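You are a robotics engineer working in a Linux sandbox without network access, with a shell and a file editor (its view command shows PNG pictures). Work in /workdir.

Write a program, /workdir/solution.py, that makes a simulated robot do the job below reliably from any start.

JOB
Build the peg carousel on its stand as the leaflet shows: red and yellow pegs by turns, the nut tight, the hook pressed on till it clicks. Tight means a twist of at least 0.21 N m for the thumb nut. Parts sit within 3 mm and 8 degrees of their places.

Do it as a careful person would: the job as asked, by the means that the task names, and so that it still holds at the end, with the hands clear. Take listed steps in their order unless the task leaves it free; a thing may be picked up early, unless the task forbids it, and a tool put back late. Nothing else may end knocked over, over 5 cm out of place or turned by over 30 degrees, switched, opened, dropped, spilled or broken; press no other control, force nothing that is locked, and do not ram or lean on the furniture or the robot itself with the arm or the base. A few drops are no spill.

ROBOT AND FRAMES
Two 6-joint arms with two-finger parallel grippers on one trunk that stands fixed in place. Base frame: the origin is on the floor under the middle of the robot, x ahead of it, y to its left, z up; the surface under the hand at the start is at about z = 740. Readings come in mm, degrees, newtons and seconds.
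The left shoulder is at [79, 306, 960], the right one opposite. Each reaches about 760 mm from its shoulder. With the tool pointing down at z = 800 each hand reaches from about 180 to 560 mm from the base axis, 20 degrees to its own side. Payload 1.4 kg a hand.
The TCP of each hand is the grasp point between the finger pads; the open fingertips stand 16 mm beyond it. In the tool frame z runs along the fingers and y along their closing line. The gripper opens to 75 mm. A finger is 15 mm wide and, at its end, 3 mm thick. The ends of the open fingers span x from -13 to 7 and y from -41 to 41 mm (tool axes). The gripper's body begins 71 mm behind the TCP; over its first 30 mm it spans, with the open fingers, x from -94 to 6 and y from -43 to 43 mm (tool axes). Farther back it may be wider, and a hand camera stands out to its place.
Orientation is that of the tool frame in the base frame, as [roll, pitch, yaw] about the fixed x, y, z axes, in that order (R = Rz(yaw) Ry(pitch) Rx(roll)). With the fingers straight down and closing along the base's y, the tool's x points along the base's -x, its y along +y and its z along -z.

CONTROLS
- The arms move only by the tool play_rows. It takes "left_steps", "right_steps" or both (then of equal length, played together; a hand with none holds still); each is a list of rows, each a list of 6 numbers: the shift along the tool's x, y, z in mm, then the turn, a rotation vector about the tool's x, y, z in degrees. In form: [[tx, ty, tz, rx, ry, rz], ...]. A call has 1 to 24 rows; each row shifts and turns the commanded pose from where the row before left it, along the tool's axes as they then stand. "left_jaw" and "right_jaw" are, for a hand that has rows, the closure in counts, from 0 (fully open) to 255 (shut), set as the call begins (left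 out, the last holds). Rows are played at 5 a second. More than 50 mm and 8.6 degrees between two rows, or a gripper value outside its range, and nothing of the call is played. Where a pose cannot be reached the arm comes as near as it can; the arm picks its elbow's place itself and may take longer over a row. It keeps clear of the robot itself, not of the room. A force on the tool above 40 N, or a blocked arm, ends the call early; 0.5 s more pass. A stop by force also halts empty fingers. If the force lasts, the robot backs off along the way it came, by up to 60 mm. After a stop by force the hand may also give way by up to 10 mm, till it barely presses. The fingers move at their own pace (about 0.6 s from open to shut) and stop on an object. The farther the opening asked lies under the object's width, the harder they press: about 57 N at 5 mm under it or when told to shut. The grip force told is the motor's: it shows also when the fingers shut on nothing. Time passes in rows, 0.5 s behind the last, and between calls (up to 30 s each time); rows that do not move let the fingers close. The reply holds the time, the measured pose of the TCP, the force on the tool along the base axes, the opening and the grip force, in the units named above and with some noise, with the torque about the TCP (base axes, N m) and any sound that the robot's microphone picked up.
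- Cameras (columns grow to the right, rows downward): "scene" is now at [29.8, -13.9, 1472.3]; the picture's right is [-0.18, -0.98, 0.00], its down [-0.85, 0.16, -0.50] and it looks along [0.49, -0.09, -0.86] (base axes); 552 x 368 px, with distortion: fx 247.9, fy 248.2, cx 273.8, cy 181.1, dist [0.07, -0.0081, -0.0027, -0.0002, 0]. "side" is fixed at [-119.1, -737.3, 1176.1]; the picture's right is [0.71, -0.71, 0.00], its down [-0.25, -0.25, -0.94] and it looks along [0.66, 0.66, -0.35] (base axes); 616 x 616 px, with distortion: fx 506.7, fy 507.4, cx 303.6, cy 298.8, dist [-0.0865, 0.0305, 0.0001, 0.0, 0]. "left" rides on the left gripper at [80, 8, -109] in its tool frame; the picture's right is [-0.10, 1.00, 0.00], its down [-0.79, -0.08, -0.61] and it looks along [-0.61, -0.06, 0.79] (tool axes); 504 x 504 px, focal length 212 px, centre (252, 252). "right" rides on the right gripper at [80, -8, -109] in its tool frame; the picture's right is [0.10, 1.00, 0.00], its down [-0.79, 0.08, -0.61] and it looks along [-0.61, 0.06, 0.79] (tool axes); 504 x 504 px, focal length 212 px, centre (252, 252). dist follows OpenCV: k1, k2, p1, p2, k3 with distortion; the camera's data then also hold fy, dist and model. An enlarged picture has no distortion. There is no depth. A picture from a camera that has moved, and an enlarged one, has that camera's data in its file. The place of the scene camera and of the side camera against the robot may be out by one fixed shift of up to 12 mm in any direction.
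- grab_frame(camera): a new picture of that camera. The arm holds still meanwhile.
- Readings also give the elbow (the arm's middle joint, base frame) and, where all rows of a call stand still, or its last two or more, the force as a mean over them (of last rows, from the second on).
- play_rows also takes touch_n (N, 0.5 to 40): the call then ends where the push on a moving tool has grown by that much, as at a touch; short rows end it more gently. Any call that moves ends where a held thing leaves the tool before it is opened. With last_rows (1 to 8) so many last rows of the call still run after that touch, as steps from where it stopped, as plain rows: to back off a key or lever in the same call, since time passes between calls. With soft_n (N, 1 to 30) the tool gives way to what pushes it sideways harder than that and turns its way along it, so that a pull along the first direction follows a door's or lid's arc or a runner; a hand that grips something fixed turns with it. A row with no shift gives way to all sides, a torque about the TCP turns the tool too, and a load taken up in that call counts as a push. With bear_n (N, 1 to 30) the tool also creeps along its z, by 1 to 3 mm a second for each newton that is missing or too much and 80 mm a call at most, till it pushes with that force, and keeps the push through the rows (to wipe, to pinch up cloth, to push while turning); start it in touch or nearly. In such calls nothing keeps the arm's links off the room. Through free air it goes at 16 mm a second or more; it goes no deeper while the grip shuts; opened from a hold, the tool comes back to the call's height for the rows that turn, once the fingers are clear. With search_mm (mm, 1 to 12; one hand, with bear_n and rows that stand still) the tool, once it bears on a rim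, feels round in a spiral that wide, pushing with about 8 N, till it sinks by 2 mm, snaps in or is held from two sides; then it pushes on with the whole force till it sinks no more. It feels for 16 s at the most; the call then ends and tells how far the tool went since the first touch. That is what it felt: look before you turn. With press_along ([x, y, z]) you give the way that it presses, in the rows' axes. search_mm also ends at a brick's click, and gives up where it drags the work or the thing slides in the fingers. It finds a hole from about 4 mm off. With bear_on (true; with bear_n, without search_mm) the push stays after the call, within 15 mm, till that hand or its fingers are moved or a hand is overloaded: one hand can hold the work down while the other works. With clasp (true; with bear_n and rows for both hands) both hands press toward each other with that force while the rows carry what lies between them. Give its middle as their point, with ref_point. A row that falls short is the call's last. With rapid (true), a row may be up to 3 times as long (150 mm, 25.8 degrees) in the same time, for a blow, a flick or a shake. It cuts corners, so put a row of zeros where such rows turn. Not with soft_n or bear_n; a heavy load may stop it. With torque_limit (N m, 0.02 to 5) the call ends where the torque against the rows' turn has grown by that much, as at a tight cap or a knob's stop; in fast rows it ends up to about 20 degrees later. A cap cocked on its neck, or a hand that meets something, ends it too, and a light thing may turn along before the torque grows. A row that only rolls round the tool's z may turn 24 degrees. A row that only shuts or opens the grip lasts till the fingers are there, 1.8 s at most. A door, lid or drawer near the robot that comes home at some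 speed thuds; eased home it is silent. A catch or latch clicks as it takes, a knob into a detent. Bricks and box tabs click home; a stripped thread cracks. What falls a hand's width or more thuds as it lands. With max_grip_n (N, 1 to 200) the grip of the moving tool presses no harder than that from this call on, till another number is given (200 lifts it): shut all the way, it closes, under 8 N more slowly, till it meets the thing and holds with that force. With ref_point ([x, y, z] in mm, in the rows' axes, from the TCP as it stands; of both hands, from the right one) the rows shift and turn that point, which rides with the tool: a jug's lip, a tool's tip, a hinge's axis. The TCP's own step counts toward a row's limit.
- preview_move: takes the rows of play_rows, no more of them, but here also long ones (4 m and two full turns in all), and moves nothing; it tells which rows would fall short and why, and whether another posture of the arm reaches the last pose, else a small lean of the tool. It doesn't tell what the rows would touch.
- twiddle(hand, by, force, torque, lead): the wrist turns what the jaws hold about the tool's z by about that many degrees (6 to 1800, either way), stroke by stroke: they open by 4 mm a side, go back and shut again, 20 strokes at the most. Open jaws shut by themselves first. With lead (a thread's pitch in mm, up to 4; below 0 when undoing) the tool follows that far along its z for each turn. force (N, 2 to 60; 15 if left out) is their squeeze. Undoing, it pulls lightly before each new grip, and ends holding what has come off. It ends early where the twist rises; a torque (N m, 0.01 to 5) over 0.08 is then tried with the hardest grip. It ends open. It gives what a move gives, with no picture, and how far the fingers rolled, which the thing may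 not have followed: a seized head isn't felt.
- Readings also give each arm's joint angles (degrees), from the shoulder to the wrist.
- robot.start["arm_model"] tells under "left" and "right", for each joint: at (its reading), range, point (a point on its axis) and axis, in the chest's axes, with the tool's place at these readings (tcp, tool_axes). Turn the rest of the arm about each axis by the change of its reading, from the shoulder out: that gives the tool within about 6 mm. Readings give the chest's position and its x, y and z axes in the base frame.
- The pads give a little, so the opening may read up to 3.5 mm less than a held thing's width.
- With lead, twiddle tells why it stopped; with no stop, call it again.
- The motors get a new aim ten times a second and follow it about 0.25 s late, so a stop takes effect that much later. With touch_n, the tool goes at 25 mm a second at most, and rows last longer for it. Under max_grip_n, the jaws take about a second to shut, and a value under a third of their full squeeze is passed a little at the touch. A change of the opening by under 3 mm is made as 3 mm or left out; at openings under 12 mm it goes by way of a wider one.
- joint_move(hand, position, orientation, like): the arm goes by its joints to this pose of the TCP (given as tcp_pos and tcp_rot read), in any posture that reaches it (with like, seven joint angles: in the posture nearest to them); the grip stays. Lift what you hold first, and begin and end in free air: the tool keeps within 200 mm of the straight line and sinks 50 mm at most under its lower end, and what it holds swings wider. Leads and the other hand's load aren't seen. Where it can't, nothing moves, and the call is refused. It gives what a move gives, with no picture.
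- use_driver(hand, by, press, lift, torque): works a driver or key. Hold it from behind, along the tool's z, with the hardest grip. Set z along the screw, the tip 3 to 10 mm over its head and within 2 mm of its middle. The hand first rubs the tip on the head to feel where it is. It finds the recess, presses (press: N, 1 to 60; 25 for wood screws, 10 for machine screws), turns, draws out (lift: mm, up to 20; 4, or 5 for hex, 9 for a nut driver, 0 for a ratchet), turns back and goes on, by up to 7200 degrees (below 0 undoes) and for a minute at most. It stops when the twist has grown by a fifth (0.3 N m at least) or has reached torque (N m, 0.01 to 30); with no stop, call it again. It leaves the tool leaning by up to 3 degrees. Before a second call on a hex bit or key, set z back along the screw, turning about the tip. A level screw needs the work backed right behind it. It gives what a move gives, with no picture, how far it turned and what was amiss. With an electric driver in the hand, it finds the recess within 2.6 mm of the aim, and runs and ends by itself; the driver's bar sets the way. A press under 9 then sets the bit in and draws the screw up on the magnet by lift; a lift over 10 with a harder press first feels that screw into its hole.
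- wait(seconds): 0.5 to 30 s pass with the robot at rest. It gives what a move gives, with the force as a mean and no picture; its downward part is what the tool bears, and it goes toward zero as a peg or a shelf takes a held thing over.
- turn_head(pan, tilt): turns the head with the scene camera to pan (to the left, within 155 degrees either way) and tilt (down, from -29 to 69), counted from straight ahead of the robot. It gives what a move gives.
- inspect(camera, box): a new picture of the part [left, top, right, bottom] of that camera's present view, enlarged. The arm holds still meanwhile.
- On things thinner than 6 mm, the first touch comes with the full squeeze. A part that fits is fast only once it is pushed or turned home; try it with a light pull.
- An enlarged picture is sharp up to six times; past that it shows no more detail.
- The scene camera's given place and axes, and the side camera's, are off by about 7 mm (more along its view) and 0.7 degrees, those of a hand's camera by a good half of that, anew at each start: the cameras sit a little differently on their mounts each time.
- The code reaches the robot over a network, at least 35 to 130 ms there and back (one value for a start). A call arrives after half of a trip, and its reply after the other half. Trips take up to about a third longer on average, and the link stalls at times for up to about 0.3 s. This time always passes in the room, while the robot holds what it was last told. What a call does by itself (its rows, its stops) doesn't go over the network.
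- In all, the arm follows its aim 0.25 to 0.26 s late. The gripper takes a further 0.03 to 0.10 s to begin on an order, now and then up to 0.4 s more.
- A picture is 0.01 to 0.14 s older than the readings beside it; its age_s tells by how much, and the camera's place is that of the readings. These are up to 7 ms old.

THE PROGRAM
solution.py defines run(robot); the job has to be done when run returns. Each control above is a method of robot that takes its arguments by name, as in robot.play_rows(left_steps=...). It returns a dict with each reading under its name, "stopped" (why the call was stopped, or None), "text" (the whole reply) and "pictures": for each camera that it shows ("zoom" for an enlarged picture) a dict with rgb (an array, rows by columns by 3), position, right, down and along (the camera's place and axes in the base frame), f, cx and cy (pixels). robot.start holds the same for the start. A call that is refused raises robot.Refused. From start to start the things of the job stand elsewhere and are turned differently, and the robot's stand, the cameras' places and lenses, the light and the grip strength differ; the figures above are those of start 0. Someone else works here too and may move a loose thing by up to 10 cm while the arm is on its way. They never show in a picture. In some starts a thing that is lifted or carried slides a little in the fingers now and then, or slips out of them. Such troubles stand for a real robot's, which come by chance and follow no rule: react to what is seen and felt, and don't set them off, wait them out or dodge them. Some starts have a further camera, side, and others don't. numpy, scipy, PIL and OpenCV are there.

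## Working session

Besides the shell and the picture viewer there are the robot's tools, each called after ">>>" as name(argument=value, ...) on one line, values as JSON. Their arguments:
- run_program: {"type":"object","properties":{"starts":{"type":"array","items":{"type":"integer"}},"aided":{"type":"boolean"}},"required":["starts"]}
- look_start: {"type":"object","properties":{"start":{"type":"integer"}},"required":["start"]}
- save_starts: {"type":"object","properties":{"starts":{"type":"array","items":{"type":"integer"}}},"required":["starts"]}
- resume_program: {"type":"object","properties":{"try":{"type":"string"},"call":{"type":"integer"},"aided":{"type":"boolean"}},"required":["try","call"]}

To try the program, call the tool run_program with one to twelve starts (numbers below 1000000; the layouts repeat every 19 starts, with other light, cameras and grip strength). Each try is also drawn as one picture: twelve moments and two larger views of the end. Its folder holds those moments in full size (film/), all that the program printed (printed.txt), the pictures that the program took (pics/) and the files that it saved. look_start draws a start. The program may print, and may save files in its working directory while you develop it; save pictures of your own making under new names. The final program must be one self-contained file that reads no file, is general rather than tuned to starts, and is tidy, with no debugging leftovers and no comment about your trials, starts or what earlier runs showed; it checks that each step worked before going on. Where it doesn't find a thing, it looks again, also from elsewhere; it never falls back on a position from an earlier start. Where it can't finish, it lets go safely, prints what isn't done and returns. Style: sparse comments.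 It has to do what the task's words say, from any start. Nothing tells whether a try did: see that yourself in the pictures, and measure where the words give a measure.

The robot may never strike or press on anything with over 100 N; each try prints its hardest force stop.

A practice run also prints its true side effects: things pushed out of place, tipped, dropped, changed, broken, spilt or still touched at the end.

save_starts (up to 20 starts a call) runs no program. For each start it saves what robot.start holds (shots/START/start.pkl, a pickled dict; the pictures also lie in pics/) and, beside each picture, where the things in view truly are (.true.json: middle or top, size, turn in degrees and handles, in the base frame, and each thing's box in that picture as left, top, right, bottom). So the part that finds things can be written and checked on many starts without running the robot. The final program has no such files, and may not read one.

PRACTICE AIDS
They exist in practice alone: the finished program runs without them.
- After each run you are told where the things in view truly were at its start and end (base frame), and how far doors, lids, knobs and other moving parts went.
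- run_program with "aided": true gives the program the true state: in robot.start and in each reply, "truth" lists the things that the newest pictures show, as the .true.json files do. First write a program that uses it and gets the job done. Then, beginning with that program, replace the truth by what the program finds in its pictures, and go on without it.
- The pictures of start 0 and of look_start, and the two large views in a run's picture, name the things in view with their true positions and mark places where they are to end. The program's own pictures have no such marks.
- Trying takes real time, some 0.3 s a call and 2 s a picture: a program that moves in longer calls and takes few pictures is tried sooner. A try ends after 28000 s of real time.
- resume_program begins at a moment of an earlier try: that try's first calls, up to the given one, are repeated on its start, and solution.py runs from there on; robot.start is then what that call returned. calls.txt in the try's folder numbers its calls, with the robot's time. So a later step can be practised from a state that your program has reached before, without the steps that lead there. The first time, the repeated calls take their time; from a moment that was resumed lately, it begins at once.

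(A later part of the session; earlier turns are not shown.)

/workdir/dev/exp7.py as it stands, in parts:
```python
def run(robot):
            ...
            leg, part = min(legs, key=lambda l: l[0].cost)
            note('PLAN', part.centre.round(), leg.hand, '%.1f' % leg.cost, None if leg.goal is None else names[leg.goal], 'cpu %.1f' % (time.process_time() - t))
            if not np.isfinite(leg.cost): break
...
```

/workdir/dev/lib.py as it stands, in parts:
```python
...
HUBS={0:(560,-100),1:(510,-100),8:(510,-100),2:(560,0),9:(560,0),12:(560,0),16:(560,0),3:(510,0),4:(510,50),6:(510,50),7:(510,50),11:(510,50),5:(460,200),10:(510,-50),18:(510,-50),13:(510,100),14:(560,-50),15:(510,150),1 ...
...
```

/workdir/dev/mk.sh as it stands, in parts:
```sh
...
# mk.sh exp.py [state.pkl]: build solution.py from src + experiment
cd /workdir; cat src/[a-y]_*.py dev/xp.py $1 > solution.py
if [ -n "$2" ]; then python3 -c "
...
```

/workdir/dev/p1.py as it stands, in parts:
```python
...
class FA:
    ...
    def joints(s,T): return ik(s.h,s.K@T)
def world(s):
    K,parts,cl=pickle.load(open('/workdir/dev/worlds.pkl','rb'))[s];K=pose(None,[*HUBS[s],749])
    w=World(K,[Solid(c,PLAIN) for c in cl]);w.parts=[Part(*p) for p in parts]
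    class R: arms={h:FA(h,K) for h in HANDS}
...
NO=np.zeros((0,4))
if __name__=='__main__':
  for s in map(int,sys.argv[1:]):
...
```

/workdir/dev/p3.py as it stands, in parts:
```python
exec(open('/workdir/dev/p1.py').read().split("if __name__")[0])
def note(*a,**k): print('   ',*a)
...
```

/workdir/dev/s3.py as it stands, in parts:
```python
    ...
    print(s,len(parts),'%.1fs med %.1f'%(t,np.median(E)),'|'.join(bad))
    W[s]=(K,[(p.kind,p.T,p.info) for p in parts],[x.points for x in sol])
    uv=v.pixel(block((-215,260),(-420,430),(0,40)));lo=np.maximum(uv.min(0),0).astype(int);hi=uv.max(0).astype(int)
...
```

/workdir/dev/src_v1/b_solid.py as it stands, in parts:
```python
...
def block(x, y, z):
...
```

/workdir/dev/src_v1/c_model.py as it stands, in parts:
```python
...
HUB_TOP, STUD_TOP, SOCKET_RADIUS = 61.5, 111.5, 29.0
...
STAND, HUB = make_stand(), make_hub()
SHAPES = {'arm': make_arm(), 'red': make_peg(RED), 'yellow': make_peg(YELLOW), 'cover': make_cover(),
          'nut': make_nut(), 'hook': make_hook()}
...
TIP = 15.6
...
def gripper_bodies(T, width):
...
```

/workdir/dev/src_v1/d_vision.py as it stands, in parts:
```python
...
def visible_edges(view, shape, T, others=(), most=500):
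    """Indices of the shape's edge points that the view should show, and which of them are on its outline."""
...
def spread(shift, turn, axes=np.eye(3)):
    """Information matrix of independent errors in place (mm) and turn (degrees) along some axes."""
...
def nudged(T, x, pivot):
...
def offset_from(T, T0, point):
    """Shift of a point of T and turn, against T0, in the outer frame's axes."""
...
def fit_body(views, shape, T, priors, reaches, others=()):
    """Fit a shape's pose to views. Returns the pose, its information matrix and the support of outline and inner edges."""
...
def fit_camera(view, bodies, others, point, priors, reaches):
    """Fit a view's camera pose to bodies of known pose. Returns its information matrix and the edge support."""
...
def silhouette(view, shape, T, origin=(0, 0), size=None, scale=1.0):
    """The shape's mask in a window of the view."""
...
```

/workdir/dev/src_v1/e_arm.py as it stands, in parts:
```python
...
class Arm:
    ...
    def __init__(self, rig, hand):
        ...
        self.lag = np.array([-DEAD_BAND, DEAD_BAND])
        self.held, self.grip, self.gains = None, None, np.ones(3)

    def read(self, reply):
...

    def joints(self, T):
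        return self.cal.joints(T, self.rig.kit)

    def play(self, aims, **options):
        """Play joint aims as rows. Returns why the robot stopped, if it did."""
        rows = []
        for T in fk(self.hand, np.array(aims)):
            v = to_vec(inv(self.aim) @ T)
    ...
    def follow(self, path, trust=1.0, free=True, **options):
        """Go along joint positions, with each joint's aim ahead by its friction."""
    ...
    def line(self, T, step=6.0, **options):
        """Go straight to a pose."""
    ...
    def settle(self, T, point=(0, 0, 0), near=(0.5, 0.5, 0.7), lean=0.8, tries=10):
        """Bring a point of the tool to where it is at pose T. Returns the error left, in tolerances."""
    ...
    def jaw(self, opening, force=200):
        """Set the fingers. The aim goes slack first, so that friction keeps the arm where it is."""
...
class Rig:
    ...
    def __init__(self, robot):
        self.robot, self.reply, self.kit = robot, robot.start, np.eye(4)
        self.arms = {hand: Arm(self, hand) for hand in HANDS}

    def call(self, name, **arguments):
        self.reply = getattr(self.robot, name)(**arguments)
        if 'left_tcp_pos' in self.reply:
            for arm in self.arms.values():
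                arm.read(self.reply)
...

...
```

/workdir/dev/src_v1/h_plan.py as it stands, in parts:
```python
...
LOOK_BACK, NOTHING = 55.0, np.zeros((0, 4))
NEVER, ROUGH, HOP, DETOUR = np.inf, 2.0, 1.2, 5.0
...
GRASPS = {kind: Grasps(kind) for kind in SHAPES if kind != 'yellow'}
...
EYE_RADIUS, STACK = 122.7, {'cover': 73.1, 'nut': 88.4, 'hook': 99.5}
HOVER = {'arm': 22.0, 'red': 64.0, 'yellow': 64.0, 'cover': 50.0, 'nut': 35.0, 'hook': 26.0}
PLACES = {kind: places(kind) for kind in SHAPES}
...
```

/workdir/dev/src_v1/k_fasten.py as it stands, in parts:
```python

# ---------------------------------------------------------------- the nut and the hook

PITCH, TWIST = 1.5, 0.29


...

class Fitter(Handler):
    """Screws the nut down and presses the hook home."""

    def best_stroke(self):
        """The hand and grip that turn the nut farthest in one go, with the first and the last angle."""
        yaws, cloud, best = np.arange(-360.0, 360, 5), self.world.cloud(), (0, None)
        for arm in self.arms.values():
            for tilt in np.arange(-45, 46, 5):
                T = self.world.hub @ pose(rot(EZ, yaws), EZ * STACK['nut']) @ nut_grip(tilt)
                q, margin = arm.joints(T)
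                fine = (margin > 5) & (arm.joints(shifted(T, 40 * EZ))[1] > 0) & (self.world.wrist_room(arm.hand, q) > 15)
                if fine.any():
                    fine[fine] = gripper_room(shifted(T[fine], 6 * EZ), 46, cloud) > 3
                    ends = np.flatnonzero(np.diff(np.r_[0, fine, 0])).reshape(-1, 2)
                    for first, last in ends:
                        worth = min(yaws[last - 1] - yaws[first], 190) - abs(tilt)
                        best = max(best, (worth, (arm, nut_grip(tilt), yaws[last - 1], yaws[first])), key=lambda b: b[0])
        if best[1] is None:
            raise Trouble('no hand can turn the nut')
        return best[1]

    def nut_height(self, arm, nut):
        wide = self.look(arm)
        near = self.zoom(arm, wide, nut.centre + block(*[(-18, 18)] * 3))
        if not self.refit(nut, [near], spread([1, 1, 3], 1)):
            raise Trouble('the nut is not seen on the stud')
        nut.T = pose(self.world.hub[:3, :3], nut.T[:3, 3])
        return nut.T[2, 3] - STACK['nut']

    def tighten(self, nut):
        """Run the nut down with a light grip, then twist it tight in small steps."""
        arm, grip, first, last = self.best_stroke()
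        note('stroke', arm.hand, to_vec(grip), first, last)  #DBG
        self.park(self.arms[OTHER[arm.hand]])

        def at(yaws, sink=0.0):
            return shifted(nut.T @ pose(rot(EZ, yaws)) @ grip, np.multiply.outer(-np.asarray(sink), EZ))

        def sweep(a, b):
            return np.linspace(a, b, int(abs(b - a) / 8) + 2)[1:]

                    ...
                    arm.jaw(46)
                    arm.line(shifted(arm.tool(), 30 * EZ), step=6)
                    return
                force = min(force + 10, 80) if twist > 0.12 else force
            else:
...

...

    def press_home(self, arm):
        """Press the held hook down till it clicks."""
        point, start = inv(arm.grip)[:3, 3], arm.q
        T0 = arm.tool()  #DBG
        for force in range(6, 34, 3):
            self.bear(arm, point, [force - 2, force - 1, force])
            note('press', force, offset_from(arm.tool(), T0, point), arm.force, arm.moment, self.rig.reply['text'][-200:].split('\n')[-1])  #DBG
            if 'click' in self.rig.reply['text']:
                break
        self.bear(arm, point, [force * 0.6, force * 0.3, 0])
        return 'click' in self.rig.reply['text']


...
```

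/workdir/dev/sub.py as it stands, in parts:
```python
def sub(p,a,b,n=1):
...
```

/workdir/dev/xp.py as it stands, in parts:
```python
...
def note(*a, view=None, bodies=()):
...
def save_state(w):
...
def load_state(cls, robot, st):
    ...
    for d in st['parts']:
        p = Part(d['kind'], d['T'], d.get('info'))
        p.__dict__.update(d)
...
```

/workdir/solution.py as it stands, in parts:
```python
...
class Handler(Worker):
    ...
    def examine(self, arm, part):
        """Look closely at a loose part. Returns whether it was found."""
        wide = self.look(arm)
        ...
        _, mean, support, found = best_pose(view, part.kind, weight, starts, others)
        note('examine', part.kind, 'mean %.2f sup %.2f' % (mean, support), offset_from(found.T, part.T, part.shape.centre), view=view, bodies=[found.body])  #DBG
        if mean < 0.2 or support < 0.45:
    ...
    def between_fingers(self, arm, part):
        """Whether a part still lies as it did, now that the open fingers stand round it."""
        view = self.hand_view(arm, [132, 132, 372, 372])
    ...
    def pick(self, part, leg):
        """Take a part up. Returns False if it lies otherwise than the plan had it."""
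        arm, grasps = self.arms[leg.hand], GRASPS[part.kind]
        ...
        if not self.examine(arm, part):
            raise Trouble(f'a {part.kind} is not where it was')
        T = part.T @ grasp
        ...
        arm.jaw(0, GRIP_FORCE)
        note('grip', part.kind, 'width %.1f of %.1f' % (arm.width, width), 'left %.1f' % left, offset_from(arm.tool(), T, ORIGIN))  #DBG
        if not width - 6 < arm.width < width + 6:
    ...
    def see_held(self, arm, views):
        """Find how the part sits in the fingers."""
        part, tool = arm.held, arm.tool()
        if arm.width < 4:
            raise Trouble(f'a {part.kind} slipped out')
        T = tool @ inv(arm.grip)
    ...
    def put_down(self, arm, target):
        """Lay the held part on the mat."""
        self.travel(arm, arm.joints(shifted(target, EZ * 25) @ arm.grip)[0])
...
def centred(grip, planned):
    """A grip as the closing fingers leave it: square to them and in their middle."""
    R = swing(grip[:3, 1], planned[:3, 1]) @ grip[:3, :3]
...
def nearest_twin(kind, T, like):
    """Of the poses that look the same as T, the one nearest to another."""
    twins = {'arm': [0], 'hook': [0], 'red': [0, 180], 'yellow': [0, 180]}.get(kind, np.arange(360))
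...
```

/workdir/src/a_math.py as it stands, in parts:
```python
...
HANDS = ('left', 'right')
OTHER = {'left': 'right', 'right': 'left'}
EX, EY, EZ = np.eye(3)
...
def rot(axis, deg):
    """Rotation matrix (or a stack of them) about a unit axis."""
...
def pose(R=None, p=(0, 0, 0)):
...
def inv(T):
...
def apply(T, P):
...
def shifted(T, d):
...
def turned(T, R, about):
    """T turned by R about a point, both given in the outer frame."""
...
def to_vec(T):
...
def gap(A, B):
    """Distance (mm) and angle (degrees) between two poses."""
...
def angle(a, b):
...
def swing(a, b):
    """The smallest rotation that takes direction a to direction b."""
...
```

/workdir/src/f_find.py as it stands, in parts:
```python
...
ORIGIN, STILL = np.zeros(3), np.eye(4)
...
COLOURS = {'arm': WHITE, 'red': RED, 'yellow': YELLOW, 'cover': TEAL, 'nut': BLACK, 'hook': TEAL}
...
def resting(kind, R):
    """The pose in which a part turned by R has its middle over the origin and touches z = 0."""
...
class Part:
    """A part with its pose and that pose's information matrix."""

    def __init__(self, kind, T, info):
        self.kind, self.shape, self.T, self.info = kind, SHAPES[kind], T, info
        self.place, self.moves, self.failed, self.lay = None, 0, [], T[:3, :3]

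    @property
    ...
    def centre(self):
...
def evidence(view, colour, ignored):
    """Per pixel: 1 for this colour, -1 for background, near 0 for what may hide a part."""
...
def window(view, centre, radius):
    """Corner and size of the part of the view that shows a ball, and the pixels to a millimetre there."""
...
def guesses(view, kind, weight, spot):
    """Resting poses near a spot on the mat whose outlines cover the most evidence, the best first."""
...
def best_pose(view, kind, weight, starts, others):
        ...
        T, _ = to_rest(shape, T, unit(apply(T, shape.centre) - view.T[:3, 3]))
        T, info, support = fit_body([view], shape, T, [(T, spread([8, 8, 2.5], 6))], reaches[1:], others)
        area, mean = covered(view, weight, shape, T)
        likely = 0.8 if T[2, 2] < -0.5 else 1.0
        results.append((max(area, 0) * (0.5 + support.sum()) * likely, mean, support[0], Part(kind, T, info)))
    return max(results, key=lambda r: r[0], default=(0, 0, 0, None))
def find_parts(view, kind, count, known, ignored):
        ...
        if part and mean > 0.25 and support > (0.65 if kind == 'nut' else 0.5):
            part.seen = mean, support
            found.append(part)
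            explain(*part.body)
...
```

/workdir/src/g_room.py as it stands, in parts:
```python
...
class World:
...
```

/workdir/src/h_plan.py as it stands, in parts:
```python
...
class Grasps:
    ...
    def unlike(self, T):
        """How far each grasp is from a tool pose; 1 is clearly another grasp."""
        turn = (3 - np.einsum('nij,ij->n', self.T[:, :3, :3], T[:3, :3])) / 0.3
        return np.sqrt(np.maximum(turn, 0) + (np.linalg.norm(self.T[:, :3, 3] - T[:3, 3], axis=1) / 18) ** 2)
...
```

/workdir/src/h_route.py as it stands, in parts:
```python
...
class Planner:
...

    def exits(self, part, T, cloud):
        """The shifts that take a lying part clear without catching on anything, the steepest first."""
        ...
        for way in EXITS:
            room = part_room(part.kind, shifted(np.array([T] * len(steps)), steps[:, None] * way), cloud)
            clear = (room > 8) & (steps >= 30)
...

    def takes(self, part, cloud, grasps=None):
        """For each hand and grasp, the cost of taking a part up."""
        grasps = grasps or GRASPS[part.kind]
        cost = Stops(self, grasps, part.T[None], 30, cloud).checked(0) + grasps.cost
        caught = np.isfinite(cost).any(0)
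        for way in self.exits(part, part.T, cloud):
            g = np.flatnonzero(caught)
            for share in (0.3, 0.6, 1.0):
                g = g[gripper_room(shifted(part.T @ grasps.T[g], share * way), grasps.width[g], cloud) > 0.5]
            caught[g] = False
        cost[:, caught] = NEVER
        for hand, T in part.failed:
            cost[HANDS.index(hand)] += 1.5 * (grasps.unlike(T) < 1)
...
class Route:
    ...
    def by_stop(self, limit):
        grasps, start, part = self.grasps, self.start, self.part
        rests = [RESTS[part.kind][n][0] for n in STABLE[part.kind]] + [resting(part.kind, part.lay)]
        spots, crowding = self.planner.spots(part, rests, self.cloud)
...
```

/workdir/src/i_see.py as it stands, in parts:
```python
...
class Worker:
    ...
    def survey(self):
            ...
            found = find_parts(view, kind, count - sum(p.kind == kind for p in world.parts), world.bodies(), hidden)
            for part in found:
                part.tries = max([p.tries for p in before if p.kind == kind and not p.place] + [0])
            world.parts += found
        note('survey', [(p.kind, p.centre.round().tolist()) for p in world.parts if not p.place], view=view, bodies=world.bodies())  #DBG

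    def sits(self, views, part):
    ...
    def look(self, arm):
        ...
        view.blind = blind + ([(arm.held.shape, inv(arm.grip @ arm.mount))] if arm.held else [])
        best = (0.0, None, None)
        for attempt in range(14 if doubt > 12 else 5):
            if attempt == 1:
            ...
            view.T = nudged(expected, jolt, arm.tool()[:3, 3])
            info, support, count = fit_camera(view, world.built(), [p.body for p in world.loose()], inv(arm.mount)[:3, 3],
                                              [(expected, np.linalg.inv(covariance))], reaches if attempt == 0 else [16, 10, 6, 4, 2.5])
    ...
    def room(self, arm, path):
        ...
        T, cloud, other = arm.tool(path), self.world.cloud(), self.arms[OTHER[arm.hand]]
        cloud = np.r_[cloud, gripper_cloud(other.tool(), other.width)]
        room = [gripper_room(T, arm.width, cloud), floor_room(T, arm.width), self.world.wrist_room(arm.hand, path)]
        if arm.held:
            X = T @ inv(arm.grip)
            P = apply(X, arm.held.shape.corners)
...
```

```bash
cd /workdir; cat > /tmp/ed.py <<'EOF'
exec(open('/workdir/dev/sub.py').read())
sub('src/e_arm.py',"self.held, self.grip, self.gains = None, None, np.ones(3)","self.held, self.grip, self.grade, self.gains = None, None, None, np.ones(3)")
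sub('src/e_arm.py',"""    def joints(self, T):
        return self.cal.joints(T, self.rig.kit)
""","""    def joints(self, T):
        return self.cal.joints(T, self.rig.kit)

    def load(self):
        \"\"\"The pose of the held part.\"\"\"
        return self.tool() @ inv(self.grip)
""")
sub('src/f_find.py','''    """A part with its pose and that pose's information matrix."""

    def __init__(self, kind, T, info):
        self.kind, self.shape, self.T, self.info = kind, SHAPES[kind], T, info
        self.place, self.moves, self.failed, self.lay = None, 0, [], T[:3, :3]
''','''    """A part: its pose (None while it is held), its place on the carousel and the grasps that have failed on it."""

    def __init__(self, kind, T):
        self.kind, self.shape, self.T, self.lay = kind, SHAPES[kind], T, T
        self.place, self.fast, self.moves, self.failed = None, False, 0, []
''')
sub('src/f_find.py',"T, info, support = fit_body([view], shape, T, [(T, spread([8, 8, 2.5], 6))]","T, _, support = fit_body([view], shape, T, [(T, spread([8, 8, 2.5], 6))]")
sub('src/f_find.py',"Part(kind, T, info)))","Part(kind, T)))")
sub('src/f_find.py',"            part.seen = mean, support\n","            part.seen = mean, support  #DBG\n")
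sub('src/h_route.py',"resting(part.kind, part.lay)","resting(part.kind, part.lay[:3, :3])")
sub('src/h_route.py','''    def takes(self, part, cloud, grasps=None):
        """For each hand and grasp, the cost of taking a part up."""
        grasps = grasps or GRASPS[part.kind]
        cost = Stops(self, grasps, part.T[None], 30, cloud).checked(0) + grasps.cost
        caught = np.isfinite(cost).any(0)
        for way in self.exits(part, part.T, cloud):
            g = np.flatnonzero(caught)
            for share in (0.3, 0.6, 1.0):
                g = g[gripper_room(shifted(part.T @ grasps.T[g], share * way), grasps.width[g], cloud) > 0.5]
            caught[g] = False
        cost[:, caught] = NEVER
''','''    def lifts(self, part, T, width, cloud):
        """For each tool pose, the shift that takes the part clear, or zeros."""
        lifts = np.zeros((len(T), 3))
        for way in self.exits(part, cloud):
            k = np.flatnonzero(~lifts.any(1))
            for share in (0.3, 0.6, 1.0):
                k = k[gripper_room(shifted(T[k], share * way), width[k], cloud) > 0.5]
            lifts[k] = way
        return lifts

    def takes(self, part, cloud):
        """For each hand and grasp, the cost of taking a part up."""
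        grasps = GRASPS[part.kind]
        cost = Stops(self, grasps, part.T[None], 30, cloud).checked(0) + grasps.cost
        g = np.flatnonzero(np.isfinite(cost).any(0))
        cost[:, g[~self.lifts(part, part.T @ grasps.T[g], grasps.width[g], cloud).any(1)]] = NEVER
''')
sub('src/h_route.py',"def exits(self, part, T, cloud):","def exits(self, part, cloud):")
sub('src/h_route.py',"shifted(np.array([T] * len(steps)), steps[:, None] * way)","shifted(np.array([part.T] * len(steps)), steps[:, None] * way)")
sub('src/i_see.py',"""            for part in found:
                part.tries = max([p.tries for p in before if p.kind == kind and not p.place] + [0])
""","""            for part in found:
                for old in before:
                    if old.kind == kind and not old.place and np.linalg.norm(apply(old.lay, old.shape.centre) - part.centre) < 25:
                        part.moves, part.failed = old.moves, old.failed
""")
sub('src/i_see.py',"""        cloud = np.r_[cloud, gripper_cloud(other.tool(), other.width)]
""","""        cloud = np.r_[cloud, gripper_cloud(other.tool(), other.width)]
        if other.held:
            cloud = np.r_[cloud, cloud_of([(other.held.shape, other.load())], 2.0)]
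""")
sub('src/i_see.py',"""            info, support, count = fit_camera(view, world.built(), [p.body for p in world.loose()], inv(arm.mount)[:3, 3],""",
"""            info, support, count = fit_camera(view, world.built(), hiding, inv(arm.mount)[:3, 3],""")
sub('src/i_see.py',"""        best = (0.0, None, None)
""","""        other, best = self.arms[OTHER[arm.hand]], (0.0, None, None)
        hiding = [p.body for p in world.loose()] + gripper_bodies(other.tool(), other.width)
""")
sub('dev/p1.py',"Part(*p)","Part(*p[:2])")
sub('dev/s3.py',"(p.kind,p.T,p.info)","(p.kind,p.T)")
sub('dev/xp.py',"Part(d['kind'], d['T'], d.get('info'))","Part(d['kind'], STILL)")
EOF
python3 /tmp/ed.py
cat > src/j_skill.py <<'EOF'


# ---------------------------------------------------------------- taking parts up and putting them down

GRIP_FORCE, DRAG_FORCE = 40, 4.0


def centred(grip, planned):
    """A grip as the closing fingers leave it: square to them and in their middle."""
    R = swing(grip[:3, 1], planned[:3, 1]) @ grip[:3, :3]
    return pose(R, grip[:3, 3] + planned[:3, 1] * (planned[:3, 1] @ (planned[:3, 3] - grip[:3, 3])))


def squared(grip):
    """The two grips that may come of closing on an arm's bar across its corners, with their grades."""
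    middle, closing = SHAPES['arm'].solids[0].centre, grip[:3, 1]
    return [(turned(grip, swing(closing, axis * np.sign(axis @ closing)), middle), grade)
            for axis, grade in ((EY, SURE), (EZ, INTERIM))]


def nearest_twin(kind, T, like):
    """Of the poses that look the same as T, the one nearest to another."""
    twins = {'arm': [0], 'hook': [0], 'red': [0, 180], 'yellow': [0, 180]}.get(kind, np.arange(360))
    twins = T @ pose(rot(EZ, np.array(twins, float)))
    return twins[np.einsum('nij,ij->n', twins[:, :3, :3], like[:3, :3]).argmax()]


class Handler(Worker):
    """Takes parts up, passes them on, slides them and puts them down."""

    def examine(self, arm, part):
        """Look closely at a loose part."""
        wide = self.look(arm)
        box = part.centre + block(*[(-0.7, 0.7)] * 3) * (part.shape.radius * 0.8 + 18)
        view = self.zoom(arm, wide, np.r_[box, apply(part.T, part.shape.corners)])
        others, colour = self.world.bodies(part), COLOURS[part.kind]
        alike = [(shape, T) for shape, T in others if (shape.colour == colour).any()]
        ignored = sum(silhouette(view, *body) for body in alike + [(shape, view.T @ T) for shape, T in view.blind]) > 0
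        weight = evidence(view, colour, ignored)
        starts = [part.T] + guesses(view, part.kind, weight, part.centre)[:5]
        _, mean, support, found = best_pose(view, part.kind, weight, starts, others)
        note('examine', part.kind, 'mean %.2f sup %.2f' % (mean, support), offset_from(found.T, part.T, part.shape.centre), view=view, bodies=[found.body])  #DBG
        if mean < 0.2 or support < 0.45:
            raise Trouble(f'a {part.kind} is not where it was')
        part.T = part.lay = nearest_twin(part.kind, found.T, part.T)

    def between_fingers(self, arm, part):
        """Whether a part still lies as it did, now that the open fingers stand round it."""
        view = self.hand_view(arm, [132, 132, 372, 372])
        others = self.world.bodies(part)
        shown, whole = (visible_edges(view, part.shape, part.T, hiding, 9999)[1].sum() for hiding in (others, ()))
        return shown < max(0.5 * whole, 12) or self.refit(part, [view], spread(1.5, 2))

    def approach(self, arm, T, opening):
        """Bring a hand to where it looks at a tool pose, with the other hand out of the way."""
        self.park(self.arms[OTHER[arm.hand]])
        if abs(arm.width - opening) > 5:
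            arm.jaw(opening)
        self.travel(arm, arm.joints(backed(T, LOOK_BACK))[0])

    def close_on(self, arm, T, grasps, g, opening):
        """Shut the fingers on a part that is at pose T."""
        arm.jaw(0, GRIP_FORCE)
        note('grip', 'width %.1f of %.1f' % (arm.width, grasps.width[g]), offset_from(arm.tool(), T @ grasps.T[g], ORIGIN))  #DBG
        if not -7 - 3 * (grasps.grade[g] == ROUGH) < arm.width - grasps.width[g] < 5 or arm.width < 3:
            arm.jaw(opening)
            arm.line(backed(arm.tool(), LOOK_BACK))
            raise Trouble('the fingers missed a part')
        arm.grip, arm.grade = centred(inv(T) @ arm.tool(), grasps.T[g]), grasps.grade[g]

    def pick(self, part, leg):
        """Take a part up. Returns False if it lies otherwise than the plan had it."""
        arm, grasps, cloud = self.arms[leg.hand], GRASPS[part.kind], self.world.cloud(part)
        grasp, width = grasps.T[leg.g], grasps.width[[leg.g]]
        planned = part.T @ grasp
        part.failed.append((leg.hand, grasp))
        self.approach(arm, planned, min(width[0] + 34, 75))
        self.examine(arm, part)
        T = part.T @ grasp
        T = shifted(T, EZ * np.clip(0.8 - floor_room(T[None], width + OPENINGS[0])[0], 0, 2.0))
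        far, turn = gap(planned, T)
        (cost,), (opening,) = self.planner.access(T[None], width, cloud)
        lift, = self.planner.lifts(part, T[None], width, cloud)
        if far > 8 or turn > 12 or cost == NEVER or not lift.any() or arm.joints(T)[1] < 0:
            note('replan', '%.1f %.1f' % (far, turn), cost, lift)  #DBG
            return False
        arm.jaw(opening)
        arm.line(backed(T, 30), step=8)
        arm.line(T, step=5)
        arm.settle(T, near=(1.0, 1.0, 0.8), lean=1.2, tries=6)
        if not self.between_fingers(arm, part):
            arm.line(backed(arm.tool(), LOOK_BACK), step=8)
            return False
        self.close_on(arm, part.T, grasps, leg.g, opening)
        arm.held, part.T, part.failed = part, None, []
        part.moves += 1
        if arm.line(shifted(arm.tool(), lift), step=5):
            raise Trouble(f'a {part.kind} does not come up')
        self.see_held(arm, [self.hand_view(arm)])
        return True

    def locate(self, views, shape, T, doubt, hiding):
        """Fit a part that may be well off a pose; hiding(T) tells what hides it. Returns the edge support and the pose."""
        px = window(views[-1], apply(T, shape.centre), 1)[2]
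        reaches, best = np.clip(np.array([6, 3, 1.5, 1]) * px, 2.5, 24), (-1.0, T)
        for attempt in range(16):
            jolt = self.rng.multivariate_normal(np.zeros(6), np.linalg.inv(doubt)) * (attempt > 0) * (1 + attempt / 10)
            X = nudged(T, jolt, apply(T, shape.centre))
            for some in (reaches[:2], reaches[2:]):
                X, _, support = fit_body(views, shape, X, [(T, doubt / (1 + 3 * (attempt > 0)))], some, hiding(X))
            if support[0] > best[0] + 0.03:
                best = (support[0], X)
            if best[0] > 0.75 - attempt / 60:
                break
        return best

    def see_held(self, arm, views):
        """Find how the part sits in the fingers."""
        part, tool = arm.held, arm.tool()
        if arm.width < 3:
            raise Trouble(f'a {part.kind} slipped out')
        doubt = spread([2.5, 1.0, 2.5], [1.5, 6, 1.5], tool)
        grips = squared(arm.grip) if arm.grade == ROUGH else [(arm.grip, arm.grade)]
        fits = [(*self.locate(views, part.shape, tool @ inv(grip), doubt, lambda _: ()), grade) for grip, grade in grips]
        support, T, grade = max(fits, key=lambda fit: fit[0])
        note('held', part.kind, ['%.2f' % f[0] for f in fits], to_vec(inv(tool) @ T @ arm.grip), view=views[-1], bodies=[(part.shape, T)])  #DBG
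        if support > 0.35:
            arm.grip, arm.grade = inv(T) @ tool, grade
        return support > 0.35

    def hand_over(self, giver, leg):
        """Pass the held part to the other hand, which is returned."""
        taker, part = self.arms[OTHER[giver.hand]], giver.held
        grasps, g = GRASPS[part.kind], leg.detail
        opening = grasps.width[g] + 14
        self.park(taker)
        self.travel(giver, giver.joints(leg.target @ giver.grip)[0])
        self.see_held(giver, [self.look(giver)])
        T = giver.load()
        taker.jaw(opening + 20)
        self.travel(taker, taker.joints(backed(T @ grasps.T[g], LOOK_BACK))[0])
        for back, doubt in ((22, spread(5, 3)), (0, spread(2, 2))):
            wide = self.look(taker) if back else self.hand_view(taker)
            near = self.zoom(taker, wide, apply(T, part.shape.corners[:, None] + block(*[(-10, 10)] * 3)).reshape(-1, 3))
            support, X = self.locate([near], part.shape, T, doubt, lambda X: gripper_bodies(X @ giver.grip, giver.width))
            note('offer', '%.2f' % support, offset_from(X, T, part.shape.centre), view=near, bodies=[(part.shape, X)] + gripper_bodies(X @ giver.grip, giver.width))  #DBG
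            if support < 0.45:
                taker.line(backed(taker.tool(), 30))
                raise Trouble('a hand does not see what the other offers')
            T = X
            taker.jaw(opening)
            taker.line(backed(T @ grasps.T[g], back), step=5)
        taker.settle(T @ grasps.T[g], near=(1.2, 1.2, 1.2), lean=1.5, tries=5)
        self.close_on(taker, T, grasps, g, opening)
        giver.jaw(giver.width + 12)
        giver.held, taker.held = None, part
        giver.line(backed(giver.tool(), LOOK_BACK), step=7)
        self.park(giver)
        self.see_held(taker, [self.hand_view(taker)])
        return taker

    def release(self, arm, T, place=None):
        part = arm.held
        arm.jaw(arm.width + 9)
        part.T, part.lay, part.place, arm.held = T, T, place, None
        arm.line(backed(arm.tool(), LOOK_BACK - 10), step=7)

    def put_down(self, arm, target):
        """Lay the held part on the mat."""
        self.park(self.arms[OTHER[arm.hand]])
        self.travel(arm, arm.joints(shifted(target, EZ * 25) @ arm.grip)[0])
        self.see_held(arm, [self.look(arm)])
        arm.line(shifted(target, EZ * 0.5) @ arm.grip, step=4)
        self.release(arm, target)

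    def drag(self, part, hand, T, shift):
        """Slide a part with the tips of the shut fingers."""
        arm, touch = self.arms[hand], inv(part.T) @ T
        part.moves += 1
        self.approach(arm, T, 45)
        self.examine(arm, part)
        if gap(T, part.T @ touch)[0] > 8:
            return
        T = part.T @ touch
        arm.jaw(0, 10)
        arm.line(shifted(backed(T, 10), 5 * EZ), step=8)
        arm.settle(shifted(T, 3 * EZ), TIP * EZ, near=(1.2, 1.2, 1.0), lean=1.5, tries=4)
        along = np.r_[np.zeros(3), np.linspace(0, 1, int(np.linalg.norm(shift) / 4) + 2)]
        path = arm.joints(shifted(np.array([T] * len(along)), along[:, None] * shift))[0]
        arm.follow([q + arm.lead(q, TIP * EZ, DRAG_FORCE * min(n / 3, 1)) for n, q in enumerate(path)], free=False)
        note('dragged', offset_from(arm.tool(), shifted(T, shift), TIP * EZ), arm.force)  #DBG
        arm.line(shifted(arm.tool(), 6 * EZ), step=3)
        arm.line(backed(arm.tool(), LOOK_BACK - 10), step=8)
        arm.jaw(45)
        part.T = shifted(part.T, shift)
        self.examine(arm, part)
EOF
python3 - <<'EOF'
s=open('/workdir/src/k_fasten.py').read()
old=s[s.index("class Fitter(Handler):"):s.index("    def best_stroke")]
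new='''class Fitter(Handler):
    """Fits parts to the carousel, screws the nut down and presses the hook home."""

    def socket(self, place):
        """The part that takes a peg, or None where the hub does."""
        return next((p for p in self.world.parts if place[0] in PEGS and p.place == ('arm', place[1])), None)

    def seat(self, place, seat):
        """Where a pose on the ideal carousel lies on the real one."""
        base = self.socket(place)
        return (base.T @ inv(PLACES['arm'][base.place][0]) if base else self.world.hub) @ seat

    def sight(self, arm, place, seat):
        """Look at the held part and at its place. Returns the tool's pose for the part to sit there."""
        part, base = arm.held, self.socket(place)
        wide = self.look(arm)
        mouth = apply(self.seat(place, seat), MATE[part.kind]) + EZ * ENTRY[part.kind]
        around = np.array([apply(arm.load(), MATE[part.kind]), mouth, arm.tool()[:3, 3]])[:, None] + block(*[(-20, 20)] * 3)
        near = self.zoom(arm, wide, np.r_[around.reshape(-1, 3), apply(self.world.hub, HUB.corners) if part.kind == 'arm' else around[0]])
        self.see_held(arm, [wide, near])
        for view in (wide, near):
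            view.blind = view.blind + [(part.shape, inv(arm.grip @ arm.mount))]
        if base:
            self.refit(base, [wide, near], spread([0.7, 1.5, 0.5], [0.5, 0.5, 1.5], base.T))
        else:
            self.fit_hub([wide, near], [6, 4, 2.5])
        return self.seat(place, seat) @ arm.grip

    def insert(self, arm, place, seat):
        """Bring the held part over its place and lower it in. Returns how high it stays."""
        kind = arm.held.kind
        self.park(self.arms[OTHER[arm.hand]])
        self.travel(arm, arm.joints(shifted(self.seat(place, seat), EZ * HOVER[kind]) @ arm.grip)[0])
        for attempt in range(8):
            target = self.sight(arm, place, seat)
            point = apply(inv(arm.grip), MATE[kind])
            above = shifted(target, EZ * (ENTRY[kind] + 2.5))
            arm.line(above, step=4)
            left = arm.settle(above, point, near=(*[SLACK[kind]] * 2, 1.0), lean=0.7)
            e0 = offset_from(arm.tool(), above, point)  #DBG
            arm.line(shifted(target, EZ * (ENTRY[kind] - 8)), step=1.7, free=False)
            high = offset_from(arm.tool(), target, point)
            note('enter', place, 'left %.1f' % left, e0, high, arm.force)  #DBG
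            if high[2] < ENTRY[kind] - 3:
                arm.line(shifted(target, -EZ * 2.5), step=3, free=False)
                high = offset_from(arm.tool(), target, point)
                note('down', high, arm.force)  #DBG
                return high[2]
            arm.line(shifted(arm.tool(), EZ * 5), step=2)
        raise Trouble(f'a {kind} does not go in')

    def fit(self, arm, place, seat):
        """Put the held part in its place, let go and see that it sits."""
        part = arm.held
        high = self.insert(arm, place, seat)
        if part.kind == 'hook':
            part.fast = self.press_home(arm)
        self.release(arm, shifted(self.seat(place, seat), EZ * high * (part.kind == 'nut')), place)
        wide = self.look(arm)
        if not self.sits([wide, self.zoom(arm, wide, apply(part.T, part.shape.corners))], part):
            raise Trouble(f'a {part.kind} does not sit')

    def bear(self, arm, point, forces):
        """Bear down with a point of the tool, with each of some forces in turn."""
        lead = arm.lead(arm.q, point, 1.0)
        return arm.play([arm.q + lead * f + np.where(lead > 0, arm.lag[1], arm.lag[0]) * np.minimum(np.abs(lead) * f, 1) for f in forces])

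'''
s=s.replace(old,new)
s=s.replace("# ---------------------------------------------------------------- the nut and the hook\n\nPITCH, TWIST = 1.5, 0.29\n","""# ---------------------------------------------------------------- fitting parts

# The point of a part that goes in first, how far it goes in, and how well it has to be aimed.
MATE = {'arm': (0, 0, -10.4), 'red': (0, 0, -50), 'yellow': (0, 0, -50), 'cover': (0, 0, 0), 'nut': (0, 0, 0), 'hook': (0, 0, 0)}
ENTRY = {'arm': 10.4, 'red': 50.2, 'yellow': 50.2, **{kind: STUD_TOP - z for kind, z in STACK.items()}}
SLACK = {'arm': 0.35, 'red': 0.7, 'yellow': 0.7, 'cover': 0.45, 'nut': 0.45, 'hook': 0.4}
PITCH, TWIST, WRIST_FRICTION = 1.5, 0.29, 0.08
""")
s=s[:s.index("    def press_home")]+'''    def press_home(self, arm):
        """Press the held hook down. Returns whether it clicked."""
        point, heard = inv(arm.grip)[:3, 3], len(self.rig.clicks)
        T0 = arm.tool()  #DBG
        for force in range(6, 34, 3):
            self.bear(arm, point, [force - 2, force - 1, force])
            note('press', force, offset_from(arm.tool(), T0, point), arm.force, arm.moment)  #DBG
            if len(self.rig.clicks) > heard:
                break
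        self.bear(arm, point, [force * 0.6, force * 0.3, 0])
        return len(self.rig.clicks) > heard
'''
s=s.replace("""                    arm.line(shifted(arm.tool(), 30 * EZ), step=6)
                    return""","""                    arm.line(shifted(arm.tool(), 30 * EZ), step=6)
                    nut.fast = True
                    return""")
open('/workdir/src/k_fasten.py','w').write(s)
exec(open('/workdir/dev/sub.py').read())
sub('src/e_arm.py',"self.robot, self.reply, self.kit = robot, robot.start, np.eye(4)","self.robot, self.reply, self.kit, self.clicks = robot, robot.start, np.eye(4), []")
sub('src/e_arm.py',"""        if 'left_tcp_pos' in self.reply:
""","""        if 'click' in self.reply['text']:
            self.clicks.append(name)
        if 'left_tcp_pos' in self.reply:
""")
EOF
cat > src/l_job.py <<'EOF'


# ---------------------------------------------------------------- the job

class Builder(Fitter):
    """Decides what to do next, till the carousel stands."""

    def open_places(self, kinds):
        filled = [p.place for p in self.world.parts]
        return [place for kind in kinds for place in PLACES[kind] if place not in filled]

    def seats(self, part):
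        return [(place, T) for place in self.open_places([part.kind]) for T in PLACES[part.kind][place]]

    def plan(self, part, aside=False, holder=None):
        goals = np.array([self.seat(*seat) for seat in self.seats(part)])
        t = time.process_time()  #DBG
        leg = Route(self.planner, part, goals, holder).first_leg(aside)
        note('plan', part.kind, 'held' if holder else part.centre.round(), 'aside' * aside, leg.hand, leg.action, '%.1f' % leg.cost, 'cpu %.1f' % (time.process_time() - t))  #DBG
        return leg

    def move(self, part, leg, aside=False):
        """Take a part up and bring it to its place, or to a spot from where it gets there more easily."""
        if not self.pick(part, leg):
            return
        arm = self.arms[leg.hand]
        for _ in range(4):
            leg = self.plan(part, aside, arm)
            if leg.action == 'fit' and leg.cost < NEVER:
                return self.fit(arm, *self.seats(part)[leg.detail])
            if leg.action == 'stop':
                return self.put_down(arm, leg.target)
            if leg.action != 'pass':
                break
            arm = self.hand_over(arm, leg)
        raise Trouble(f'no way on with a {part.kind}')

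    def shut_in(self, part):
        """Whether the growing carousel would make a part hard to get at."""
        if np.hypot(*part.centre[:2]) > 260 or part.moves > 2:
            return False
        cloud = self.world.cloud(part)
        later = self.planner.takes(part, np.r_[cloud, CAROUSELS[part.kind]]).min()
        return later > 3.2 and later > self.planner.takes(part, cloud).min() + 1.0

    def free(self, part):
        """Help a part that can't be taken: put a neighbour aside or slide it. Returns whether anything was tried."""
        near = [p for p in self.world.loose() if p is not part and np.linalg.norm(p.centre - part.centre) < 170]
        near.sort(key=lambda p: np.linalg.norm(p.centre - part.centre))
        for n, other in enumerate(near[:4]):
            if self.planner.takes(part, self.world.cloud(part, *near[:n + 1])).min() < NEVER:
                leg = self.plan(other, aside=True)
                if leg.cost < NEVER:
                    self.move(other, leg, aside=True)
                    return True
        way = plan_drag(self.planner, part)
        if way:
            self.drag(part, *way)
        return bool(way)

    def advance(self):
        """Do the next thing. Returns False when nothing is left to do."""
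        for step in STEPS:
            if self.open_places(step):
                break
            part = next(p for p in self.world.parts if p.kind in step and p.place)
            if part.kind == 'nut' and not part.fast:
                self.tighten(part)
                return True
        else:
            return False
        due = [p for p in self.world.loose() if p.kind in step]
        if step == STEPS[0]:
            for part in filter(self.shut_in, self.world.loose()):
                leg = self.plan(part, part not in due)
                if leg.cost < NEVER:
                    self.move(part, leg, part not in due)
                    return True
        if not due:
            raise Trouble(f'no {step[0]} is seen')
        ease = [self.planner.takes(p, self.world.cloud(p)).min() for p in due]
        due = [due[n] for n in np.argsort(ease)]
        best = (Leg(), None)
        for part in due:
            best = min(best, (self.plan(part), part), key=lambda b: b[0].cost)
            if best[0].cost < 3.5:
                break
        if best[1]:
            self.move(best[1], best[0])
        elif not any(self.free(part) for part in due):
            raise Trouble(f'a {due[0].kind} is out of reach')
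        return True

    def clear(self):
        """Get the hands free and away from the work."""
        for arm in self.arms.values():
            if arm.held and arm.width < 3:
                arm.held = None
            if self.room(arm, arm.q[None])[0] < 10:
                if arm.held:
                    arm.line(shifted(arm.tool(), 25 * EZ), step=4)
                else:
                    arm.jaw(min(arm.width + 9, 75))
                    arm.line(backed(arm.tool(), 40), step=5)
        for arm in self.arms.values():
            if arm.held:
                leg = self.plan(arm.held, True, arm)
                self.put_down(arm, leg.target if leg.action == 'stop' else arm.held.lay)

    def undone(self):
        missing = [f'{len(self.open_places([kind]))} x {kind} not in place' for kind in SHAPES if self.open_places([kind])]
        return missing + [f'{p.kind} not fast' for p in self.world.parts if p.kind in ('nut', 'hook') and p.place and not p.fast]

    def build(self):
        """Work till a look at the whole shows the job done. Returns what is left undone."""
        troubled, troubles = False, 0
        for _ in range(120):
            save_state(self)  #DBG
            try:
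                if troubled:
                    self.clear()
                    self.survey()
                    troubled = False
                elif not self.advance():
                    self.survey()
                    if not self.open_places(SHAPES):
                        break
            except Trouble as trouble:
                note('TROUBLE', trouble)  #DBG
                troubled, troubles = True, troubles + 1
                if troubles > 14:
                    break
        return self.undone()
EOF
cat > dev/p4.py <<'EOF'
# offline: whole-job plans
exec(open('/workdir/dev/p1.py').read().split("if __name__")[0])
class Ar:
    def __init__(s,h): s.hand=h;s.held=None
class Sim(Builder):
    def __init__(s,n): s.world,s.planner=world(n);s.arms={h:Ar(h) for h in HANDS};s.log=[]
    def pick(s,part,leg):
        a=s.arms[leg.hand];G=GRASPS[part.kind];a.grip,a.width,a.grade=G.T[leg.g],G.width[leg.g]-1.5,G.grade[leg.g]
        s.log.append(f' |{part.kind[:3]}{leg.hand[0].upper()}{leg.cost:.1f}'+'?'*int(a.grade==ROUGH))
        if a.grade==ROUGH: a.grip,a.grade=squared(a.grip)[int(abs(a.grip[2,1])>.707)];a.width=11
        a.held=part;part.T=None;part.moves+=1;return True
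    def hand_over(s,a,leg):
        b=s.arms[OTHER[a.hand]];G=GRASPS[a.held.kind];g=leg.detail;b.grip,b.width,b.grade=G.T[g],G.width[g]-1.5,G.grade[g];b.held,a.held=a.held,None;s.log.append('P');return b
    def put_down(s,a,T): p=a.held;p.T=p.lay=T;a.held=None;s.log.append('S')
    def fit(s,a,place,seat): p=a.held;p.T=s.seat(place,seat);p.place=place;a.held=None;s.log.append('F')
    def tighten(s,p):
        p.fast=True
    def drag(s,p,h,T,d): p.T=p.lay=shifted(p.T,d);p.moves+=1;s.log.append(f' |DRAG{p.kind}')
if __name__=='__main__':
  for n in map(int,sys.argv[1:] or range(19)):
    s=Sim(n);t=time.time()
    try:
        for _ in range(50):
            if not s.advance(): break
    except Trouble as e: s.log.append(' TROUBLE %s'%e)
    print(n,'%.0fs'%(time.time()-t),''.join(s.log),flush=True)
EOF
timeout 500 python3 dev/p4.py 5
```

```text
load 4.5232391357421875 {'arm': 9994, 'red': 1969, 'cover': 2565, 'nut': 4992, 'hook': 4932, 'yellow': 1969} {'arm': 586, 'red': 464, 'yellow': 464, 'cover': 978, 'nut': 247, 'hook': 739} 5303
5 208s  |armL0.1F |armL0.2F |armL0.2F |armL0.3F |armL0.5F |armL4.0S |armL1.4F |covR1.0F |nutL0.9F |hooL4.5S |hooL0.8F |yelL0.6F |yelL0.3F |redL0.1F |redR1.4F |redR4.8S |redR4.4S |redR4.0S |redR3.9S |redL2.4F |yelR7.4S |yelL7.7S |yelL7.4S |yelL7.4S |yelL7.5S |yelL7.4S |yelL7.4S |yelL7.4S |yelL7.4S |yelL7.4S |yelL7.4S |yelL7.4S |yelL7.4S |yelL7.5S |yelL7.5S |yelL7.5S |yelL7.4S |yelL7.4S |yelL7.4S |yelL7.4S |yelL7.4S |yelL7.5S |yelL7.4S |yelL7.4S |yelL7.4S |yelL7.5S |yelL7.4S |yelL7.4S |yelL7.5S
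```

```bash
cd /workdir; cat > dev/p5.py <<'EOF'
# goal feasibility with the carousel built
exec(open('/workdir/dev/p1.py').read().split("if __name__")[0])
for s in map(int,sys.argv[1:] or (0,1,2,3,4,5,10,13,14,15,17)):
    w,P=world(s);w.parts=[];out=[]
    for kind in SHAPES:
        cloud=np.r_[w.cloud(),np.zeros((0,4))]
        o=[]
        for name,poses in PLACES[kind].items():
            last=next(n for n,st in enumerate(STEPS) if kind in st)
            b=[(SHAPES[k],ps[0]) for st in STEPS[:last+1] for k in st for nm,ps in PLACES[k].items() if nm!=name]
            G=GRASPS[kind];S=Stops(P,G,poses,HOVER[kind],np.r_[cloud,cloud_of(b)],G.grade==SURE)
            c=[S.best(np.where(np.arange(2)[:,None]==h,G.cost,NEVER))[0] for h in (0,1)]
            o.append('/'.join('%.1f'%x if x<99 else '-' for x in c))
        out.append(kind[:3]+' '+' '.join(o))
    print(s,HUBS[s],' | '.join(out),flush=True)
EOF
timeout 550 python3 dev/p5.py
```

```text
load 4.843882083892822 {'arm': 9994, 'red': 1969, 'cover': 2565, 'nut': 4992, 'hook': 4932, 'yellow': 1969} {'arm': 586, 'red': 464, 'yellow': 464, 'cover': 978, 'nut': 247, 'hook': 739} 5303
0 (560, -100) arm -/1.0 0.6/1.9 0.2/0.2 -/0.1 -/0.5 -/1.3 | red -/- 0.1/0.2 -/1.0 | yel 0.6/- -/0.1 -/- | cov 0.6/0.5 | nut 0.3/0.2 | hoo 0.4/0.2
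1 (510, -100) arm -/0.8 0.4/0.6 0.2/0.2 -/0.1 -/0.2 3.8/0.7 | red -/- 0.1/0.2 -/0.3 | yel 0.3/- -/0.0 -/- | cov 0.5/0.4 | nut 0.3/0.3 | hoo 0.4/0.2
2 (560, 0) arm -/2.2 0.5/- 0.1/0.6 0.6/0.2 -/0.5 2.2/- | red -/- 0.1/0.7 -/0.6 | yel 0.6/- 0.7/0.1 -/- | cov 0.5/0.5 | nut 0.2/0.2 | hoo 0.3/0.3
3 (510, 0) arm 1.7/1.0 0.3/1.4 0.1/0.4 0.4/0.1 1.4/0.3 1.0/1.7 | red -/- 0.1/0.5 -/0.3 | yel 0.3/- 0.5/0.1 -/- | cov 0.5/0.5 | nut 0.2/0.2 | hoo 0.3/0.3
4 (510, 50) arm 1.0/1.8 0.3/3.1 0.1/- 0.2/0.1 1.1/0.3 1.0/- | red -/- 0.0/- -/0.3 | yel 0.3/- 0.3/0.1 -/- | cov 0.4/0.5 | nut 0.1/0.2 | hoo 0.2/0.3
5 (460, 200) arm 0.1/- 0.1/- 0.0/- 0.1/0.2 0.1/0.3 0.1/- | red 2.3/- 0.0/- 0.6/0.3 | yel 0.2/- 0.1/0.2 -/- | cov 0.3/0.7 | nut 0.1/0.3 | hoo 0.2/0.4
10 (510, -50) arm -/0.9 0.3/1.1 0.1/0.2 -/0.1 3.2/0.3 1.8/1.1 | red -/- 0.1/0.3 -/0.3 | yel 0.3/- -/0.0 -/- | cov 0.5/0.4 | nut 0.2/0.1 | hoo 0.3/0.2
13 (510, 100) arm 0.7/- 0.2/- 0.1/- 0.2/0.2 0.6/0.4 0.8/- | red -/- 0.0/- -/0.3 | yel 0.3/- 0.2/0.1 -/- | cov 0.4/0.5 | nut 0.1/0.3 | hoo 0.2/0.4
14 (560, -50) arm -/1.3 0.5/3.6 0.2/0.3 -/0.1 -/0.5 3.8/2.5 | red -/- 0.1/0.4 -/0.7 | yel 0.6/- -/0.1 -/- | cov 0.5/0.5 | nut 0.3/0.2 | hoo 0.4/0.3
15 (510, 150) arm 0.4/- 0.2/- 0.1/- 0.1/0.2 0.4/0.4 0.5/- | red -/- 0.0/- -/0.4 | yel 0.3/- 0.1/0.1 -/- | cov 0.4/0.6 | nut 0.1/0.3 | hoo 0.2/0.4
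17 (410, 250) arm 0.1/- 0.1/- 0.0/- 0.0/0.5 0.1/0.3 0.1/- | red 0.4/- 0.1/- 0.2/0.3 | yel 0.1/- 0.1/1.3 0.6/- | cov 0.3/0.8 | nut 0.0/0.4 | hoo 0.2/0.5
```

```bash
cd /workdir; cat > dev/p6.py <<'EOF'
exec(open('/workdir/dev/p1.py').read().split("if __name__")[0])
for s in map(int,sys.argv[1:]):
    w,P=world(s);w.parts=[];print(s,HUBS[s],[ (c.low.round(),c.high.round()) for c in w.clutter[:1]])
    for kind,a in (('red',30),('yellow',330)):
        name=(kind,a);poses=PLACES[kind][name];o=[]
        for skip in ('','hook','clutter','both','all'):
            b=[(SHAPES[k],ps[0]) for k in SHAPES for nm,ps in PLACES[k].items() if nm!=name and not (k=='hook' and skip in('hook','both'))]
            cloud=w.cloud()
            if skip in('clutter','both'): cloud=cloud[cloud[:,3]<7]
            cloud=np.r_[cloud,cloud_of(b)]
            if skip=='all': cloud=cloud[:0]
            G=GRASPS[kind];S=Stops(P,G,poses,HOVER[kind],cloud,G.grade==SURE)
            c=[S.best(np.where(np.arange(2)[:,None]==h,G.cost,NEVER)) for h in (0,1)]
            o.append(skip+' '+'/'.join('%.1f(%.0f)'%(x[0],angle((poses[x[1]]@G.T[x[3]])[:3,2],-EZ)) if x[0]<99 else '-' for x in c))
        print('  ',name,' | '.join(o))
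EOF
timeout 550 python3 dev/p6.py 0 3 5 2
```

```text
load 4.4125800132751465 {'arm': 9994, 'red': 1969, 'cover': 2565, 'nut': 4992, 'hook': 4932, 'yellow': 1969} {'arm': 586, 'red': 464, 'yellow': 464, 'cover': 978, 'nut': 247, 'hook': 739} 5303
0 (560, -100) [(array([ 186., -322.,   -9.]), array([359., 116., 261.]))]
   ('red', 30)  -/- | hook -/- | clutter -/- | both -/- | all 0.6(75)/0.4(60)
   ('yellow', 330)  -/- | hook -/- | clutter -/- | both -/- | all 2.1(75)/0.4(60)
3 (510, 0) [(array([ 173., -197.,   -9.]), array([340., 241., 261.]))]
   ('red', 30)  -/- | hook -/- | clutter -/- | both -/- | all 0.3(52)/0.4(60)
   ('yellow', 330)  -/- | hook -/- | clutter -/- | both -/- | all 0.4(60)/0.3(52)
5 (460, 200) [(array([ 190., -202.,   -9.]), array([358., 235., 261.]))]
   ('red', 30)  2.3(15)/- | hook 0.2(30)/- | clutter 2.3(15)/- | both 0.2(30)/- | all 0.2(30)/-
   ('yellow', 330)  -/- | hook 0.2(30)/- | clutter -/- | both 0.2(30)/- | all 0.2(30)/0.4(60)
2 (560, 0) [(array([ 188., -262.,   -9.]), array([398., 187., 261.]))]
   ('red', 30)  -/- | hook -/- | clutter -/- | both -/- | all 0.5(68)/0.5(68)
   ('yellow', 330)  -/- | hook -/- | clutter -/- | both -/- | all 0.5(68)/0.5(68)
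```

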